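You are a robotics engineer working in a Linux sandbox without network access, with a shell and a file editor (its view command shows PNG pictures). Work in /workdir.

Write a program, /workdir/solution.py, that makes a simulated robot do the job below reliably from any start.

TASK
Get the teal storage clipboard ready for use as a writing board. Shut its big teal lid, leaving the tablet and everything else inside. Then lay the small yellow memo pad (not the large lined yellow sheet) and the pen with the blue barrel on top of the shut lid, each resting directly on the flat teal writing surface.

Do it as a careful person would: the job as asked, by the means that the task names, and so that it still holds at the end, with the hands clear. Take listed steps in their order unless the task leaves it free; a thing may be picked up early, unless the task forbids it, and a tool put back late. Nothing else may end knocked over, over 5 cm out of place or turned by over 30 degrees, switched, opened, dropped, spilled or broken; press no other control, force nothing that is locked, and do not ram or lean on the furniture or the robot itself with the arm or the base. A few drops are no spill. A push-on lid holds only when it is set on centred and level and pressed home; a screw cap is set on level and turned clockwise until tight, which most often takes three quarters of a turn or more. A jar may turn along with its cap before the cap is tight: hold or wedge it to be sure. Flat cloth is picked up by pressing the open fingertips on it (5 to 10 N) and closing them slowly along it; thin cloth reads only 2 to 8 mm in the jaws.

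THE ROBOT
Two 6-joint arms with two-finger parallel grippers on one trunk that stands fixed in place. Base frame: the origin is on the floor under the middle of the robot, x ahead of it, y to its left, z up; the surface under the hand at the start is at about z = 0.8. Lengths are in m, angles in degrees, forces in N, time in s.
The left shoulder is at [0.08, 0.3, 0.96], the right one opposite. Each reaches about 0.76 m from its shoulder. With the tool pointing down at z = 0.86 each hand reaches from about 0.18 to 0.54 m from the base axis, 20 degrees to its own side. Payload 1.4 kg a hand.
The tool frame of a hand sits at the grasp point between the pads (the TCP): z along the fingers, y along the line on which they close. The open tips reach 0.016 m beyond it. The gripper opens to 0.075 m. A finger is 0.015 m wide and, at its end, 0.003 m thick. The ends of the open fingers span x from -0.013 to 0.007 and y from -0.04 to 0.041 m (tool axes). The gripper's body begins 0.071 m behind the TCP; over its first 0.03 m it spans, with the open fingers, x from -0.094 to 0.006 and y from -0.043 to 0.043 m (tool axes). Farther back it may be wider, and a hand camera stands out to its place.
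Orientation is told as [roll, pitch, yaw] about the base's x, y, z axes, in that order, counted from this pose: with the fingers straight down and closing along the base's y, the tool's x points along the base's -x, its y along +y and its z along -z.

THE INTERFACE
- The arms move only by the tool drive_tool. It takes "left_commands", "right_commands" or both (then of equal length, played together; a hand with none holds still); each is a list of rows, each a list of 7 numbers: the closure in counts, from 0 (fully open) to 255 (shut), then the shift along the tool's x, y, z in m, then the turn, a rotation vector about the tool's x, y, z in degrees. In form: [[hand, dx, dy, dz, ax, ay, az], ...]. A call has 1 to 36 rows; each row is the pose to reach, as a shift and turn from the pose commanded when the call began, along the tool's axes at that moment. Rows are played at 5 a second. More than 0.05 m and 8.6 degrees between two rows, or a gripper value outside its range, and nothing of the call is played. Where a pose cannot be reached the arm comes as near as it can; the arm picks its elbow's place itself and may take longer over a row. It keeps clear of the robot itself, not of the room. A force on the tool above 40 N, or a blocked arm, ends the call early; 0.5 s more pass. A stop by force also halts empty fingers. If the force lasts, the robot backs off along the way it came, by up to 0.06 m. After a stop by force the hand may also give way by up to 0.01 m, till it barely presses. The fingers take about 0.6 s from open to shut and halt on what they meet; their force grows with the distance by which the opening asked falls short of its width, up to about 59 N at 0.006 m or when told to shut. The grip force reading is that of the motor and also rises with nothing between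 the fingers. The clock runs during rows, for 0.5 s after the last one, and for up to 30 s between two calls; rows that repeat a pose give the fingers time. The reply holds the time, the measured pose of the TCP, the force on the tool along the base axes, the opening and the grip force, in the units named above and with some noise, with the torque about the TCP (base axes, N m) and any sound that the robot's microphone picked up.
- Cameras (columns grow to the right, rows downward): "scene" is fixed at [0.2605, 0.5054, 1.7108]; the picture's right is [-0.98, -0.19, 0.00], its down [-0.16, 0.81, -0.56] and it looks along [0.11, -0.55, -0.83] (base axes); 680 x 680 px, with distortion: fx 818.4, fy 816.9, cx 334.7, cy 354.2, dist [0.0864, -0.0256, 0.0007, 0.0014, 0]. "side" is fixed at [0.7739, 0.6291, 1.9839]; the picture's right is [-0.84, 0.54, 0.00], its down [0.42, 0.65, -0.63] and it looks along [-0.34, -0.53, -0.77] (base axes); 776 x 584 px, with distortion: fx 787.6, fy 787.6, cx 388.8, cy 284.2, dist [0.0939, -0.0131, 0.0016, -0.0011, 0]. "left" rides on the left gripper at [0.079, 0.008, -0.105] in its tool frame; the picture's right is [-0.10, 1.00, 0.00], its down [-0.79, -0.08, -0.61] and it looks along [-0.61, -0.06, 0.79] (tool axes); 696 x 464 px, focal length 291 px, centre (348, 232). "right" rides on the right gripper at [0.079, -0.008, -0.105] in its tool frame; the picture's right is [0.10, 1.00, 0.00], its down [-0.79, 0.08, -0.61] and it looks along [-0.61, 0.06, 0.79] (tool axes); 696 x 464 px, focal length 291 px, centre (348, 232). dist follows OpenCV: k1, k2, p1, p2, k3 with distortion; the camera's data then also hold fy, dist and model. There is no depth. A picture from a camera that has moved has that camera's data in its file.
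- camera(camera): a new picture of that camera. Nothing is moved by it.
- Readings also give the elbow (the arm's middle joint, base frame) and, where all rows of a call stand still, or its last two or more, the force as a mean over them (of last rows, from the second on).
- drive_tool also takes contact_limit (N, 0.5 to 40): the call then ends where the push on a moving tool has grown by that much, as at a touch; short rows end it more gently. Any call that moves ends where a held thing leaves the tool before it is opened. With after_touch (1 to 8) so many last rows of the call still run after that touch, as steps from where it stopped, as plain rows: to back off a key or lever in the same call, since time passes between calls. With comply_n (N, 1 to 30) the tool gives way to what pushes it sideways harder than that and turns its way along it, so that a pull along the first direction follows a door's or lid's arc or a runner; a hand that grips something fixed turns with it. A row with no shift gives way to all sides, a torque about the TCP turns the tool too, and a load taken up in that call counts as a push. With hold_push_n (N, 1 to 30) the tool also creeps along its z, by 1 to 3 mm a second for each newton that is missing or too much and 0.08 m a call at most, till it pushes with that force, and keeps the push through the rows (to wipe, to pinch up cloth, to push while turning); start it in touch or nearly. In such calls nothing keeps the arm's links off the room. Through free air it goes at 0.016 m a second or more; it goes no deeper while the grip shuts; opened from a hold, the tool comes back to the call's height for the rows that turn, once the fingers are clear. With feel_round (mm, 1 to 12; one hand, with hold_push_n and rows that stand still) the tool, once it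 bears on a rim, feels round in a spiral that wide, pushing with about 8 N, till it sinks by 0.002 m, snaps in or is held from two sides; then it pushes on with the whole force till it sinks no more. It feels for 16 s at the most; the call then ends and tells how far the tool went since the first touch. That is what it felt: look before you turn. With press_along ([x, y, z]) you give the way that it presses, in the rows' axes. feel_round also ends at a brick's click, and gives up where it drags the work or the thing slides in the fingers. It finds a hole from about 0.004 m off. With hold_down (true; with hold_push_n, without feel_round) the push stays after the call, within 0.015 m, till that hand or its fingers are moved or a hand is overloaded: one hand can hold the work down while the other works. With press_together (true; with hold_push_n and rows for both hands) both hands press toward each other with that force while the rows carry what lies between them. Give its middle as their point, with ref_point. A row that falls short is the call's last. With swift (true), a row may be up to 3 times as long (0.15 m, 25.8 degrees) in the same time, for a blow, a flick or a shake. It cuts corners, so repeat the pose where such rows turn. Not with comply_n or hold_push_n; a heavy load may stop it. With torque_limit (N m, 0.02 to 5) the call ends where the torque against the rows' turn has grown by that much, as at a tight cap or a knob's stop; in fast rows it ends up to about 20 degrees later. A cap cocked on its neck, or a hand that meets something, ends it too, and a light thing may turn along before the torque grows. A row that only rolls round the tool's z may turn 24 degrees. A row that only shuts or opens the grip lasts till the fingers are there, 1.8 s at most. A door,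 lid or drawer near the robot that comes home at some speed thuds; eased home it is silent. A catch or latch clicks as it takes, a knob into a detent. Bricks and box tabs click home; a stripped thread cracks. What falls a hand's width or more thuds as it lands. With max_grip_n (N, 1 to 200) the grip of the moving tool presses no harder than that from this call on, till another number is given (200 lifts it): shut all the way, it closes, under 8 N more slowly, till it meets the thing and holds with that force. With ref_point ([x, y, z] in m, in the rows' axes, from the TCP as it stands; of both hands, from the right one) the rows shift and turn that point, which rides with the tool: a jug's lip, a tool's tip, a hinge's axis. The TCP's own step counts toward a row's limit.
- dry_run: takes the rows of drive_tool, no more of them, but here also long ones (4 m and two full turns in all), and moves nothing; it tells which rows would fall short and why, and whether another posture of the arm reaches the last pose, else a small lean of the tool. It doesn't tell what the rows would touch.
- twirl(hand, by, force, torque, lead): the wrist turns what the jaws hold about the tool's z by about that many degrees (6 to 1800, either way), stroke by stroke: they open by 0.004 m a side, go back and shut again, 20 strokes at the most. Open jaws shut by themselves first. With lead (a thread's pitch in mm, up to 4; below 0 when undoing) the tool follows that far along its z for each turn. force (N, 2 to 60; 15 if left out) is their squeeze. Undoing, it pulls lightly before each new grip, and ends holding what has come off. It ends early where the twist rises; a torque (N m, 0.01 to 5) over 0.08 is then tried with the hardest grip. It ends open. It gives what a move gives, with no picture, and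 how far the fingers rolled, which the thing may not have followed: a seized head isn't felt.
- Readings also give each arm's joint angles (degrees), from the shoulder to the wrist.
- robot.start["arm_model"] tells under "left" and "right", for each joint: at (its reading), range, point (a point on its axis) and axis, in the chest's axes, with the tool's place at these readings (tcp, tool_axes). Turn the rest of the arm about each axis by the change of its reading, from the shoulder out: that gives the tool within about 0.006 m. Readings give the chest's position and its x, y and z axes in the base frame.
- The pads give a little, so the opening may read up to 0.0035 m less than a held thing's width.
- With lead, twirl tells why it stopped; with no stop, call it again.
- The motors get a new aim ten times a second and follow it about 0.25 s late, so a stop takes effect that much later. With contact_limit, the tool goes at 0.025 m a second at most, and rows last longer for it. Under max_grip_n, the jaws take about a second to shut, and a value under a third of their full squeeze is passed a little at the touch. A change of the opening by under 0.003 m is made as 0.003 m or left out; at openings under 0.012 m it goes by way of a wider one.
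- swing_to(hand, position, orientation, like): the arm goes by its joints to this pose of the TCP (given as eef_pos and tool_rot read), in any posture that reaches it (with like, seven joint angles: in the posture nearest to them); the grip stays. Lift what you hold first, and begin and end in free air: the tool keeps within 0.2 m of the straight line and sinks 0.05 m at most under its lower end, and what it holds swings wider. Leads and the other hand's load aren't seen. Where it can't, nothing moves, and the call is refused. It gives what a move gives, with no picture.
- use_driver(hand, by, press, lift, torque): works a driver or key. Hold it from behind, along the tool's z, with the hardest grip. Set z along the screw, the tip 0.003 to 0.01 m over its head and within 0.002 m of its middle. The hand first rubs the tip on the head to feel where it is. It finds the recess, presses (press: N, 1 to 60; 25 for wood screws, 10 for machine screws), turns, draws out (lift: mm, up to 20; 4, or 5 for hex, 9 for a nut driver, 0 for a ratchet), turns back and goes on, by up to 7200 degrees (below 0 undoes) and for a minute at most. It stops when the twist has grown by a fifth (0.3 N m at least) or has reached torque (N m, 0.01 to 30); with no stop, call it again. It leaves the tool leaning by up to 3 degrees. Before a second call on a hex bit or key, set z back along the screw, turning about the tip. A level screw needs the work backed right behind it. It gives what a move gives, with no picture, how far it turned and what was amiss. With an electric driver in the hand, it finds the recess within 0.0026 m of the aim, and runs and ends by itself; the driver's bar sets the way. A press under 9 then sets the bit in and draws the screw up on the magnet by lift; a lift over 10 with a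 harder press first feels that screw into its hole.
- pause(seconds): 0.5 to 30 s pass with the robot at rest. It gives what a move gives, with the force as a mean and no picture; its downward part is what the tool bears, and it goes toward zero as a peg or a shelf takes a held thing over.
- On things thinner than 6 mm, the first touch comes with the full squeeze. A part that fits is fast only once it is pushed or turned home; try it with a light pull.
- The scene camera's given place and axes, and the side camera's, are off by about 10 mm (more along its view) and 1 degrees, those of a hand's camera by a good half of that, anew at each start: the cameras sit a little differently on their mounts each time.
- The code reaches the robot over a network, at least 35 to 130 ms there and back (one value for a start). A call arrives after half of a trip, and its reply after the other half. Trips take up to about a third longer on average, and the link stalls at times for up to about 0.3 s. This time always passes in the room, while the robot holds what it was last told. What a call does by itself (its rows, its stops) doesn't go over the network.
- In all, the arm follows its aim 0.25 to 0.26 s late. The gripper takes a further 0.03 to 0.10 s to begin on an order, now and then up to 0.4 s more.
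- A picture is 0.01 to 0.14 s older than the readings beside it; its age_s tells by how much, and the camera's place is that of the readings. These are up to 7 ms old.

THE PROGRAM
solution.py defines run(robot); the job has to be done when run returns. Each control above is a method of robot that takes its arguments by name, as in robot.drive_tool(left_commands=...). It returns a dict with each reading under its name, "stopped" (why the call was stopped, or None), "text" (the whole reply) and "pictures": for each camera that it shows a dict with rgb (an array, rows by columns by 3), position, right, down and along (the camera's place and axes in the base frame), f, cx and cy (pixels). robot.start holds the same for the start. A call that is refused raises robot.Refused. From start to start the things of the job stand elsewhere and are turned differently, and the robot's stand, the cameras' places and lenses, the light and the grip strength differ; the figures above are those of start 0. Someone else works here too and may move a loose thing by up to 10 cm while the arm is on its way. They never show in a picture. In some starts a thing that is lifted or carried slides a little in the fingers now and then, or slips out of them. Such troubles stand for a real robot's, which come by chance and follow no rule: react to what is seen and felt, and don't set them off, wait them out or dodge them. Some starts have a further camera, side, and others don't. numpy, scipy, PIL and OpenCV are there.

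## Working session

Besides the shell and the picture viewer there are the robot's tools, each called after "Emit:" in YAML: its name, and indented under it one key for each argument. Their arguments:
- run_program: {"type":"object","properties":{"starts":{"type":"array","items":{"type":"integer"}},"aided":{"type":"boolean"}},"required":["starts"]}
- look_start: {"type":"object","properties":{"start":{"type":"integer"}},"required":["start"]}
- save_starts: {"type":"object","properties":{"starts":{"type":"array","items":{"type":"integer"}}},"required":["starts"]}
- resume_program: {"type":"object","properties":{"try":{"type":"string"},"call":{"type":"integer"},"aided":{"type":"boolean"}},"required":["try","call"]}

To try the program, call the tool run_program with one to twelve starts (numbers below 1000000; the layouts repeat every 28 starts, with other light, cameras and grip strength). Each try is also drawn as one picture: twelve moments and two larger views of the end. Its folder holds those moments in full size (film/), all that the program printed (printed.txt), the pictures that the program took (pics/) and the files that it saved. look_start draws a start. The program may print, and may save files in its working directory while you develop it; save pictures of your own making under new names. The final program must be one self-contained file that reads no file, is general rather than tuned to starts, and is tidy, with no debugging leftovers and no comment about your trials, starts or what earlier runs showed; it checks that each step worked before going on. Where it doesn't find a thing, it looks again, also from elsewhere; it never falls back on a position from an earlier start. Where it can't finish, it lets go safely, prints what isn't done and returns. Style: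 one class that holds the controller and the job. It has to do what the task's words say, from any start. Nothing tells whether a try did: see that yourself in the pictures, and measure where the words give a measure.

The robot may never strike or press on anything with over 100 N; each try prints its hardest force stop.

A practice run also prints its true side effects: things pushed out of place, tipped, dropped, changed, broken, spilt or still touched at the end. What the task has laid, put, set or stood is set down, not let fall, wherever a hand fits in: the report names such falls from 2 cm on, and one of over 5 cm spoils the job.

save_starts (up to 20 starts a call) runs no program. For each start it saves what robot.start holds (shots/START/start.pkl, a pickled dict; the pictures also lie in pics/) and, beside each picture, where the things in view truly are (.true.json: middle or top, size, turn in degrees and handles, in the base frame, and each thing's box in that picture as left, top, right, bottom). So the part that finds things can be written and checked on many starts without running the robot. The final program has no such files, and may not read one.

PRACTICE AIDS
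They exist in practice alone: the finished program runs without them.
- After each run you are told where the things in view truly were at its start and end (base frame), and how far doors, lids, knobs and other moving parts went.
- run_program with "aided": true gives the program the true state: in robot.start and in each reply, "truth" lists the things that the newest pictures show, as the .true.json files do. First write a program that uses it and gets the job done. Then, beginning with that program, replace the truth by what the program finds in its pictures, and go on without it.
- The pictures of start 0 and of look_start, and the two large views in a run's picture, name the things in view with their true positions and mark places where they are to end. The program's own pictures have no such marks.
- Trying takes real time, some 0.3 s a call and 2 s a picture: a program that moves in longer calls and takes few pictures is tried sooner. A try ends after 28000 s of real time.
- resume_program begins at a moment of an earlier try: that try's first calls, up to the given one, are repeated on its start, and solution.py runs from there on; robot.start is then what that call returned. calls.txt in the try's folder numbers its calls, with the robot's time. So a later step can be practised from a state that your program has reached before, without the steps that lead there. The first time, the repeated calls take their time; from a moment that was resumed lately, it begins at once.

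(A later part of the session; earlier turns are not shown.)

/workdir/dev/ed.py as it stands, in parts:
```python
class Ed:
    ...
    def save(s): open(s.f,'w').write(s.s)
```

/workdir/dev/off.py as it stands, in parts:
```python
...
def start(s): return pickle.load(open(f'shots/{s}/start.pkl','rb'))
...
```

```bash
cd /workdir && cp dev/core.py solution.py && grep -n -A32 "^press_latch" runs/025_start21/out.txt | cut -c1-330; echo; grep -n -E "look|home_in|find" runs/025_start17/out.txt | cut -c1-260
```

```text
23:press_latch ()
24-  #15 d 10 <[ 0.37  -0.105  0.905] [ 0. -0. 32.]> low 0.8891 F [-4.5, -4.0, -0.9] gap 0.075  
25-  #16 d 3 <[ 0.37  -0.105  0.902] [ 0.  0. 32.]> low 0.8867 F [-0.4, -0.3, -1.5] gap 0.0  
26-  #17 d 4 <[ 0.372 -0.103  0.879] [ 0. -1. 32.]> low 0.8629 F [0.3, -0.1, 2.6] gap 0.0  
27-  touch (<[ 0.369 -0.102  0.844] [ 0.  0. 33.]>)
28-    #18 d 2 <[ 0.372 -0.103  0.879] [ 0. -1. 32.]> low 0.8629 F [0.0, 0.1, 1.1] gap 0.0  
29-    #19 d 10 <[ 0.372 -0.102  0.849] [ 0. -1. 32.]> low 0.8328 F [1.0, 0.4, 5.7] gap 0.0  
30-  -> touch 0.8487 0.0s
31-  #20 d 4 <[ 0.372 -0.103  0.845] [-0. -1. 32.]> low 0.8288 F [1.7, 0.8, 8.5] gap 0.0  ['heard: click']
32-  #21 d 4 <[ 0.372 -0.102  0.845] [-0. -1. 33.]> low 0.8287 F [3.3, 0.7, 12.6] gap 0.0  
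33-  #22 d 4 <[ 0.372 -0.103  0.844] [-0. -1. 32.]> low 0.8283 F [3.9, 2.7, 15.1] gap 0.0  
34-  #23 d 4 <[ 0.372 -0.102  0.844] [-0. -1. 33.]> low 0.8279 F [4.0, 2.3, 17.7] gap 0.0  
35-  #24 d 4 <[ 0.372 -0.102  0.844] [-0. -1. 32.]> low 0.8278 F [2.9, 1.1, 20.8] gap 0.0  
36-  touch (<[ 0.369 -0.102  0.844] [ 0.  0. 33.]>)
37-    #25 d 7 <[ 0.367 -0.106  0.866] [-0.  1. 32.]> low 0.8499 F [-1.2, -0.7, -3.4] gap 0.0  
38-    #26 d 10 <[ 0.372 -0.102  0.845] [-0. -1. 33.]> low 0.8294 F [2.3, 0.1, 4.3] gap 0.0  
39-  -> touch 0.8452 0.0s
40-  #27 d 7 <[ 0.37  -0.105  0.898] [-0.  0. 32.]> low 0.8824 F [0.2, 0.4, -2.2] gap 0.0  
41--> press_latch True 0.3s
42-find (board)
43-  #28 d 9 <[ 0.345 -0.209  1.087] [ -0. -30.  46.]> low 1.0706 F [1.5, 1.4, 1.3] gap 0.075  
44-  #29 look board [0.368, -0.003, 0.8, 0.1, 0.1, -0.5, -0.0] pen [0.595, -0.215, 0.805, 0.0, -0.0, 142.7] | bo 0.58/0.98 pa 1.00/0.45 pe 1.00/0.96
45--> find True 1.1s
46-find (pad)
47-  #31 d 8 <[ 0.372 -0.154  1.004] [-24.   5.  70.]> low 0.9736 F [-1.7, -1.6, -1.3] gap 0.075  
48-  #32 look board [0.368, -0.003, 0.8, 0.1, 0.1, -0.6, -0.0] pad [0.361, -0.189, 0.805, 0.0, -0.0, -2.0] pen [0.594, -0.215, 0.805, 0.0, -0.1, 142.5] | bo 0.31/0.93 pa 1.00/0.97 pe 1.00/0.85
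49--> find True 1.0s
50-handle (pad)
51-  plan (pad)
52-  -> plan (<[ 0.361 -0.189  0.816] [ 0. -0. -2.]>, 0.0750, <[ 0.298 -0.002  0.844] [ 0. -0. 88.]>) 0.4s
53-  home_in (pad, <[ 0.361 -0.189  0.816] [ 0. -0. -2.]>, 0.0750)
54-    #33 d 12 <[ 0.362 -0.189  0.881] [-0. -1. -2.]> low 0.8652 F [2.5, 2.2, 1.5] gap 0.075  
55-    #34 d 3 <[ 0.362 -0.19   0.881] [-0. -1. -2.]> low 0.8653 F [0.0, 1.3, 1.7] gap 0.075  

1:#0 look | fi 0.46/0.94
3:find (board)
5:  #4 look board [0.382, -0.049, 0.8, 0.0, -0.0, -0.7, 92.4] | bo 0.52/0.94
6:-> find True 1.0s
7:find (board)
9:  #6 look board [0.376, -0.05, 0.8, 0.1, 0.0, -1.3, 91.5] | bo 0.54/0.97
10:-> find True 0.8s
13:  #8 look board [0.376, -0.049, 0.8, 0.1, 0.1, -0.3, 91.1] | bo 0.59/0.97
17:  #12 look board [0.375, -0.05, 0.8, 0.1, 0.1, -0.5, 0.5] | bo 0.43/0.95
19:find (board)
21:  #14 look board [0.375, -0.05, 0.8, 0.2, 0.1, -0.7, 0.4] | bo 0.58/0.97
22:-> find True 0.7s
42:find (board)
44:  #29 look board [0.375, -0.051, 0.8, 0.2, 0.1, -1.0, -0.0] | bo 0.43/0.97 pa 1.00/0.31
45:-> find True 1.0s
46:find (pad)
48:  #33 look board [0.371, -0.052, 0.8, 0.2, 0.2, -1.5, -0.0] pad [0.407, -0.278, 0.805, 0.0, -0.0, 2.2] pen [0.519, -0.249, 0.805, 0.0, -0.0, -123.1] | bo 0.29/0.94 pa 1.00/0.96 pe 1.00/0.95
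49:-> find True 0.9s
53:  home_in (pad, <[ 0.407 -0.278  0.816] [ 0. -0.  2.]>, 0.0750)
56:    #36 look pad [0.406, -0.28, 0.804, -0.0, -0.1, -178.5] pen [0.52, -0.249, 0.805, -0.0, -0.0, -123.3] | bo 0.20/0.83 pa 1.00/0.96 pe 0.96/0.85
58:    #38 look pad [0.406, -0.28, 0.804, 0.0, 0.2, 1.5] pen [0.521, -0.248, 0.805, -0.0, -0.0, -123.3] | pa 1.00/0.97 pe 0.85/0.94
59:  -> home_in <[ 0.406 -0.28   0.816] [ 0. -0.  1.]> 1.0s
82:find (board)
84:  #51 look board [0.372, -0.052, 0.8, 0.3, 0.1, -1.7, -0.0] pad [0.371, -0.206, 0.82, -18.0, 8.9, -151.1] pen [0.521, -0.248, 0.805, -0.0, -0.0, -123.3] | bo 0.59/0.92 pa 0.61/0.94 pe 1.00/0.80
85:-> find True 1.2s
86:find (pad)
88:  #53 look board [0.372, -0.053, 0.8, 0.4, 0.1, -1.6, -0.0] pad [0.371, -0.206, 0.821, -19.0, 9.5, -151.7] pen [0.521, -0.248, 0.805, -0.0, -0.1, -123.3] | bo 0.43/0.92 pa 1.00/0.96 pe 1.00/0.82
89:-> find True 0.7s
93:  home_in (pad, <[ 0.371 -0.21   0.832] [ 19. -10.  28.]>, 0.0750)
96:    #56 look board [0.373, -0.052, 0.8, 0.4, 0.1, -1.7, -0.0] pad [0.371, -0.205, 0.82, -18.1, 11.5, -152.6] pen [0.521, -0.248, 0.805, -0.0, -0.1, -123.4] | bo 0.36/0.80 pa 1.00/0.96 pe 0.40/0.96
98:    #58 look board [0.373, -0.052, 0.8, 0.4, 0.1, -1.7, -0.0] pad [0.37, -0.204, 0.819, 17.7, -10.9, 27.2] | bo 0.35/0.79 pa 1.00/0.98
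99:  -> home_in <[ 0.37  -0.208  0.83 ] [ 19. -10.  27.]> 0.9s
121:find (board)
123:  #70 look board [0.372, -0.052, 0.8, 0.5, 0.1, -1.7, -0.0] pad [0.352, -0.163, 0.832, -0.0, 0.0, 41.5] pen [0.522, -0.248, 0.805, -0.0, -0.1, -123.4] | bo 0.59/0.92 pa 0.79/0.97 pe 1.00/0.96
124:-> find True 1.1s
125:find (pad)
127:  #72 look board [0.373, -0.052, 0.8, 0.5, 0.1, -1.7, -0.0] pad [0.353, -0.163, 0.832, -0.0, 0.0, -138.2] pen [0.522, -0.248, 0.805, -0.0, -0.1, -123.4] | bo 0.45/0.85 pa 1.00/0.97 pe 1.00/0.82
128:-> find True 0.7s
132:  home_in (pad, <[ 0.353 -0.163  0.844] [ 0. -0. 42.]>, 0.0750)
135:    #75 look board [0.372, -0.052, 0.8, 0.5, 0.2, -1.7, -0.0] pad [0.352, -0.162, 0.832, -0.0, 0.1, -138.5] pen [0.522, -0.248, 0.805, -0.1, -0.1, -123.4] | bo 0.29/0.66 pa 1.00/0.96 pe 1.00/0.81
137:    #77 look board [0.373, -0.052, 0.801, 0.5, 0.2, -1.7, 0.0] pad [0.353, -0.161, 0.832, 0.0, -0.0, 41.3] pen [0.522, -0.248, 0.805, -0.1, -0.1, -123.5] | bo 0.21/0.63 pa 1.00/0.96 pe 1.00/0.83
138:  -> home_in <[ 0.353 -0.161  0.844] [ 0. -0. 41.]> 1.1s
164:find (board)
166:  #93 look board [0.373, -0.052, 0.801, 0.5, 0.2, -1.8, 0.0] pad [0.305, -0.048, 0.832, 0.0, 0.1, 87.6] | bo 0.45/0.98 pa 1.00/0.97 pe 0.32/0.49
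167:-> find True 1.0s
168:find (pen)
170:  #95 look board [0.373, -0.052, 0.801, 0.6, 0.2, -1.8, 0.0] pen [0.522, -0.249, 0.805, -0.1, -0.1, -123.6] | bo 0.24/0.93 pa 0.33/0.94 pe 1.00/0.85
171:-> find True 1.1s
175:  home_in (pen, <[ 0.522 -0.249  0.815] [ 0.  0. 56.]>, 0.0340)
178:    #98 look board [0.373, -0.052, 0.801, 0.6, 0.2, -1.7, 0.0] pen [0.524, -0.249, 0.804, -0.1, -0.1, -123.4] | bo 0.30/0.96 pa 0.35/0.88 pe 1.00/0.87
180:    #100 look board [0.373, -0.052, 0.801, 0.6, 0.1, -1.7, -0.0] pen [0.524, -0.25, 0.804, -0.1, -0.2, -123.5] | bo 0.25/0.99 pe 1.00/0.89
181:  -> home_in <[ 0.524 -0.25   0.815] [-0.  0. 57.]> 0.8s
209:find (board)
211:  #118 look board [0.373, -0.052, 0.801, 0.6, 0.1, -1.7, 0.0] pad [0.305, -0.047, 0.832, -0.0, -0.1, -92.7] pen [0.404, -0.052, 0.833, 180.0, 0.0, 112.3] | bo 0.58/0.96 pa 1.00/0.98 pe 1.00/0.98
212:-> find True 1.0s
```

```bash
cd /workdir && cat > solution.py <<'E'
def run(robot):
    print("\n".join(l for l in robot.start["text"].split("\n") if not l.startswith(("left", "chest"))))
E
```

```text
(no output)
```

Emit:
resume_program:
  try: "024_start21"
  call: 20

```text
start 21: the program ran to its end; ended at 48 s after 0 calls; force stops 1, the hardest at 40 N; side effects: none; picture: runs/026_start21/film.png
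truly, at the start (base frame, m): teal clipboard lid middle [0.399, 0.132, 0.941], turned to 91.0 degrees (shut 0.0, open 110.0); memo pad middle [0.36, -0.191, 0.804], turned 177.0 degrees; teal clipboard writing board top [0.385, 0.134, 0.941], turned 89.0 degrees; blue ballpoint pen middle [0.591, -0.217, 0.805], turned 141.0 degrees; visit form middle [0.395, -0.492, 0.8], its own corners [[0.259, -0.379, 0.8], [0.252, -0.595, 0.801], [0.531, -0.605, 0.8], [0.538, -0.389, 0.8]], 100% lying open; teal clipboard clip middle [0.521, 0.135, 0.941], turned to -0.0 degrees (shut 0.0, open 50.0); tablet volume-down key middle [0.457, -0.094, 0.812], slid to -0.0 (shut 0.0, open 0.001); tablet volume-up key middle [0.479, -0.094, 0.812], slid to -0.0 (shut 0.0, open 0.001); tablet power key middle [0.517, -0.094, 0.812], slid to -0.0 (shut 0.0, open 0.001); teal clipboard latch middle [0.375, 0.121, 1.063], turned to -0.0 degrees (shut 0.0, open 30.0); blue pen button middle [0.646, -0.26, 0.805], slid to -0.0 (shut 0.0, open 0.005); lab request pad middle [0.375, 0.565, 0.805], turned -84.0 degrees; memo pad middle [0.263, -0.059, 0.807], turned -91.0 degrees; black pen button middle [0.219, 0.059, 0.808], slid to -0.0 (shut 0.0, open 0.005); tablet middle [0.42, -0.002, 0.81], turned -90.0 degrees; teal storage clipboard middle [0.371, -0.002, 0.814], turned -91.0 degrees
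truly, at the end (base frame, m): teal clipboard lid middle [0.396, -0.003, 0.826], turned to -0.0 degrees (shut 0.0, open 110.0); memo pad middle [0.36, -0.191, 0.804], turned 177.0 degrees; teal clipboard writing board top [0.383, -0.003, 0.828], turned -91.0 degrees; blue ballpoint pen middle [0.591, -0.217, 0.805], turned 141.0 degrees; teal clipboard latch middle [0.371, -0.124, 0.812], turned to -0.0 degrees (shut 0.0, open 30.0); teal storage clipboard middle [0.371, -0.002, 0.814], turned -91.0 degrees; tablet middle [0.42, -0.002, 0.81], turned -90.0 degrees; memo pad middle [0.263, -0.059, 0.807], turned -91.0 degrees; teal clipboard clip middle [0.518, -0.005, 0.831], turned to -0.0 degrees (shut 0.0, open 50.0); black ballpoint pen middle [0.22, -0.01, 0.808], turned -90.0 degrees; touch stylus middle [0.201, -0.021, 0.807], turned 88.0 degrees; teal clipboard pen flap middle [0.208, 0.001, 0.825], turned to -0.0 degrees (shut 0.0, open 91.0); lab request pad middle [0.375, 0.565, 0.805], turned -84.0 degrees; black pen button middle [0.219, 0.059, 0.808], slid to -0.0 (shut 0.0, open 0.005); blue pen button middle [0.646, -0.26, 0.805], slid to -0.0 (shut 0.0, open 0.005); pen pot middle [0.665, 0.47, 0.849], turned -90.0 degrees
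truly, parts that move: teal clipboard lid turns from 0 (shut) to 110 (open) degrees: 91 at the start, -0 to 91 on the way, -0 at the end; teal clipboard clip turns from 0 (shut) to 50 (open) degrees: -0 at the start, -0 to -0 on the way, -0 at the end; tablet volume-down key slides from 0 (shut) to 1 (open) mm: -0 at the start, -0 to -0 on the way, -0 at the end; tablet volume-up key slides from 0 (shut) to 1 (open) mm: -0 at the start, -0 to -0 on the way, -0 at the end; tablet power key slides from 0 (shut) to 1 (open) mm: -0 at the start, -0 to -0 on the way, -0 at the end; teal clipboard latch turns from 0 (shut) to 30 (open) degrees: -0 at the start, -0 to 7.8 on the way, -0 at the end; blue pen button slides from 0 (shut) to 5 (open) mm: -0 at the start, -0 to -0 on the way, -0 at the end; black pen button slides from 0 (shut) to 5 (open) mm: -0 at the start, -0 to -0 on the way, -0 at the end
t: 47.9
right_eef_pos: [0.3715, -0.1001, 0.8452]
right_tool_rot: [-0.7, -1.9, 32.2]
right_ft_force: [0.4, 0.3, 0.9]
right_ft_torque: [0.0, 0.02, -0.01]
right_finger_gap: 0.0
right_gripper_force: 0.1
right_joint angles: [33.0, 34.8, 0.0, 89.9, 53.4, 90.8, 0.8]
right_elbow: [0.2031, -0.2069, 1.177]
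right joints allow a turn about the tool's z of: [120.0, -120.0]
heard: click
stops so far: 1, the hardest at 40 N
stopped in row 4 (right hand): the force on the tool passed its limit at 40 N (the readings are from after the stop); the commanded pose is now the measured one
```

Emit:
resume_program:
  try: "024_start21"
  call: 19

```text
start 21: the program ran to its end; ended at 46 s after 0 calls; force stops 0; side effects: clipboard lid is still touched; picture: runs/027_start21/film.png
truly, at the start (base frame, m): teal clipboard lid middle [0.399, 0.132, 0.941], turned to 91.0 degrees (shut 0.0, open 110.0); memo pad middle [0.36, -0.191, 0.804], turned 177.0 degrees; teal clipboard writing board top [0.385, 0.134, 0.941], turned 89.0 degrees; blue ballpoint pen middle [0.591, -0.217, 0.805], turned 141.0 degrees; visit form middle [0.395, -0.492, 0.8], its own corners [[0.259, -0.379, 0.8], [0.252, -0.595, 0.801], [0.531, -0.605, 0.8], [0.538, -0.389, 0.8]], 100% lying open; teal clipboard clip middle [0.521, 0.135, 0.941], turned to -0.0 degrees (shut 0.0, open 50.0); tablet volume-down key middle [0.457, -0.094, 0.812], slid to -0.0 (shut 0.0, open 0.001); tablet volume-up key middle [0.479, -0.094, 0.812], slid to -0.0 (shut 0.0, open 0.001); tablet power key middle [0.517, -0.094, 0.812], slid to -0.0 (shut 0.0, open 0.001); teal clipboard latch middle [0.375, 0.121, 1.063], turned to -0.0 degrees (shut 0.0, open 30.0); blue pen button middle [0.646, -0.26, 0.805], slid to -0.0 (shut 0.0, open 0.005); lab request pad middle [0.375, 0.565, 0.805], turned -84.0 degrees; memo pad middle [0.263, -0.059, 0.807], turned -91.0 degrees; black pen button middle [0.219, 0.059, 0.808], slid to -0.0 (shut 0.0, open 0.005); tablet middle [0.42, -0.002, 0.81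], turned -90.0 degrees; teal storage clipboard middle [0.371, -0.002, 0.814], turned -91.0 degrees
truly, at the end (base frame, m): teal clipboard lid middle [0.396, -0.003, 0.828], turned to 0.7 degrees (shut 0.0, open 110.0); memo pad middle [0.36, -0.191, 0.804], turned 177.0 degrees; teal clipboard writing board top [0.383, -0.002, 0.83], turned -91.0 degrees; blue ballpoint pen middle [0.591, -0.217, 0.805], turned 141.0 degrees; teal clipboard latch middle [0.371, -0.126, 0.816], turned to 7.8 degrees (shut 0.0, open 30.0); teal storage clipboard middle [0.371, -0.002, 0.814], turned -91.0 degrees; tablet middle [0.42, -0.002, 0.81], turned -90.0 degrees; memo pad middle [0.263, -0.059, 0.807], turned -91.0 degrees; teal clipboard clip middle [0.518, -0.005, 0.833], turned to -0.0 degrees (shut 0.0, open 50.0); black ballpoint pen middle [0.22, -0.01, 0.808], turned -90.0 degrees; touch stylus middle [0.201, -0.021, 0.807], turned 88.0 degrees; teal clipboard pen flap middle [0.208, 0.001, 0.825], turned to -0.0 degrees (shut 0.0, open 91.0); lab request pad middle [0.375, 0.565, 0.805], turned -84.0 degrees; black pen button middle [0.219, 0.059, 0.808], slid to -0.0 (shut 0.0, open 0.005); blue pen button middle [0.646, -0.26, 0.805], slid to -0.0 (shut 0.0, open 0.005); pen pot middle [0.665, 0.47, 0.849], turned -90.0 degrees
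truly, parts that move: teal clipboard lid turns from 0 (shut) to 110 (open) degrees: 91 at the start, 0.7 to 91 on the way, 0.7 at the end; teal clipboard clip turns from 0 (shut) to 50 (open) degrees: -0 at the start, -0 to -0 on the way, -0 at the end; tablet volume-down key slides from 0 (shut) to 1 (open) mm: -0 at the start, -0 to -0 on the way, -0 at the end; tablet volume-up key slides from 0 (shut) to 1 (open) mm: -0 at the start, -0 to -0 on the way, -0 at the end; tablet power key slides from 0 (shut) to 1 (open) mm: -0 at the start, -0 to -0 on the way, -0 at the end; teal clipboard latch turns from 0 (shut) to 30 (open) degrees: -0 at the start, -0 to 7.8 on the way, 7.8 at the end; blue pen button slides from 0 (shut) to 5 (open) mm: -0 at the start, -0 to -0 on the way, -0 at the end; black pen button slides from 0 (shut) to 5 (open) mm: -0 at the start, -0 to -0 on the way, -0 at the end
t: 46.4
right_eef_pos: [0.3719, -0.0987, 0.8472]
right_tool_rot: [-0.7, -1.9, 32.2]
right_ft_force: [3.0, 1.7, 5.0]
right_mean force: [3.33, 1.7, 6.01]
right_ft_torque: [-0.06, -0.01, 0.03]
right_finger_gap: 0.0
right_gripper_force: 0.1
right_joint angles: [33.0, 34.8, 0.0, 89.3, 53.9, 90.7, 0.8]
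right_elbow: [0.2029, -0.207, 1.1769]
right joints allow a turn about the tool's z of: [120.0, -120.0]
```

```bash
cd /workdir && cp dev/core.py solution.py && cmp solution.py runs/024_start21/solution.py && echo restored
```

```text
restored
```

```bash
cd /workdir && grep -l "force on the tool passed" runs/*/out.txt; grep -h "force on the tool passed" runs/*/out.txt | cut -c1-300; echo; ls runs/*/out.txt | wc -l; grep -h "heard: click" runs/0[12]*/out.txt | sed 's/.*F \[.*, \(.*\)\] gap.*/\1/' | sort -n | tr '\n' ' '; echo; for d in runs/023_* runs/024_*; do echo "$d swings: $(grep -c swing $d/calls.txt) calls: $(wc -l < $d/calls.txt)"; done; cmp solution.py runs/024_start27/solution.py && echo same
```

```text
runs/012_start58/out.txt
runs/019_start123/out.txt
runs/019_start147/out.txt
  #22 d 3 <[ 0.42  -0.055  0.844] [ 0. -6. 34.]> low 0.8274 F [0.7, -0.2, 0.7] gap 0.0006 stopped in row 2 (right hand): the force on the tool passed its limit at 40 N (the readings are from after the stop); the commanded pose is now the measured one ['stops so far: 1, the hardest at 40 N', 'stopped
#339 d 21 <[ 0.546 -0.29   0.813] [-43. -21.  69.]> low 0.8000 F [-0.6, 1.4, 0.6] gap 0.0 stopped in row 12 (right hand): the force on the tool passed its limit at 40 N (the readings are from after the stop); the commanded pose is now the measured one 
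#173 d 33 <[ 0.61  -0.277  0.815] [-37. -19.  68.]> low 0.8010 F [0.2, -0.6, 1.5] gap 0.0 stopped in row 15 (right hand): the force on the tool passed its limit at 40 N (the readings are from after the stop); the commanded pose is now the measured one 

59
5.4 5.6 5.8 6.0 6.0 6.1 6.3 6.6 6.7 6.7 6.7 6.7 6.7 6.8 6.8 6.9 6.9 6.9 7.1 7.1 7.1 7.2 7.2 7.2 7.3 7.4 7.4 7.4 7.4 7.4 7.8 7.9 7.9 8.5 8.9 9.0 9.3 9.7 9.9 9.9 10.0 10.1 10.5 10.7 11.1 11.4 
runs/023_start14 swings: 0 calls: 79
runs/023_start15 swings: 0 calls: 81
runs/023_start16 swings: 0 calls: 79
runs/023_start17 swings: 0 calls: 91
runs/023_start18 swings: 0 calls: 80
runs/023_start19 swings: 1 calls: 105
runs/023_start20 swings: 0 calls: 79
runs/024_start21 swings: 1 calls: 79
runs/024_start22 swings: 0 calls: 83
runs/024_start23 swings: 0 calls: 84
runs/024_start24 swings: 0 calls: 81
runs/024_start25 swings: 0 calls: 82
runs/024_start26 swings: 0 calls: 82
runs/024_start27 swings: 0 calls: 79
same
```

```bash
cd /workdir && python3 - <<'E'
from PIL import Image
import glob
ds=sorted(glob.glob('runs/023_*'))+sorted(glob.glob('runs/024_*'))
W=Image.new('RGB',(5*320,3*320))
for i,d in enumerate(ds):
    f=sorted(glob.glob(d+'/film/*.png'))[-1]
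    im=Image.open(f).convert('RGB'); im.thumbnail((320,320))
    W.paste(im,((i%5)*320,(i//5)*320))
W.save('/tmp/ends.png')
E
```

```text
(no output)
```

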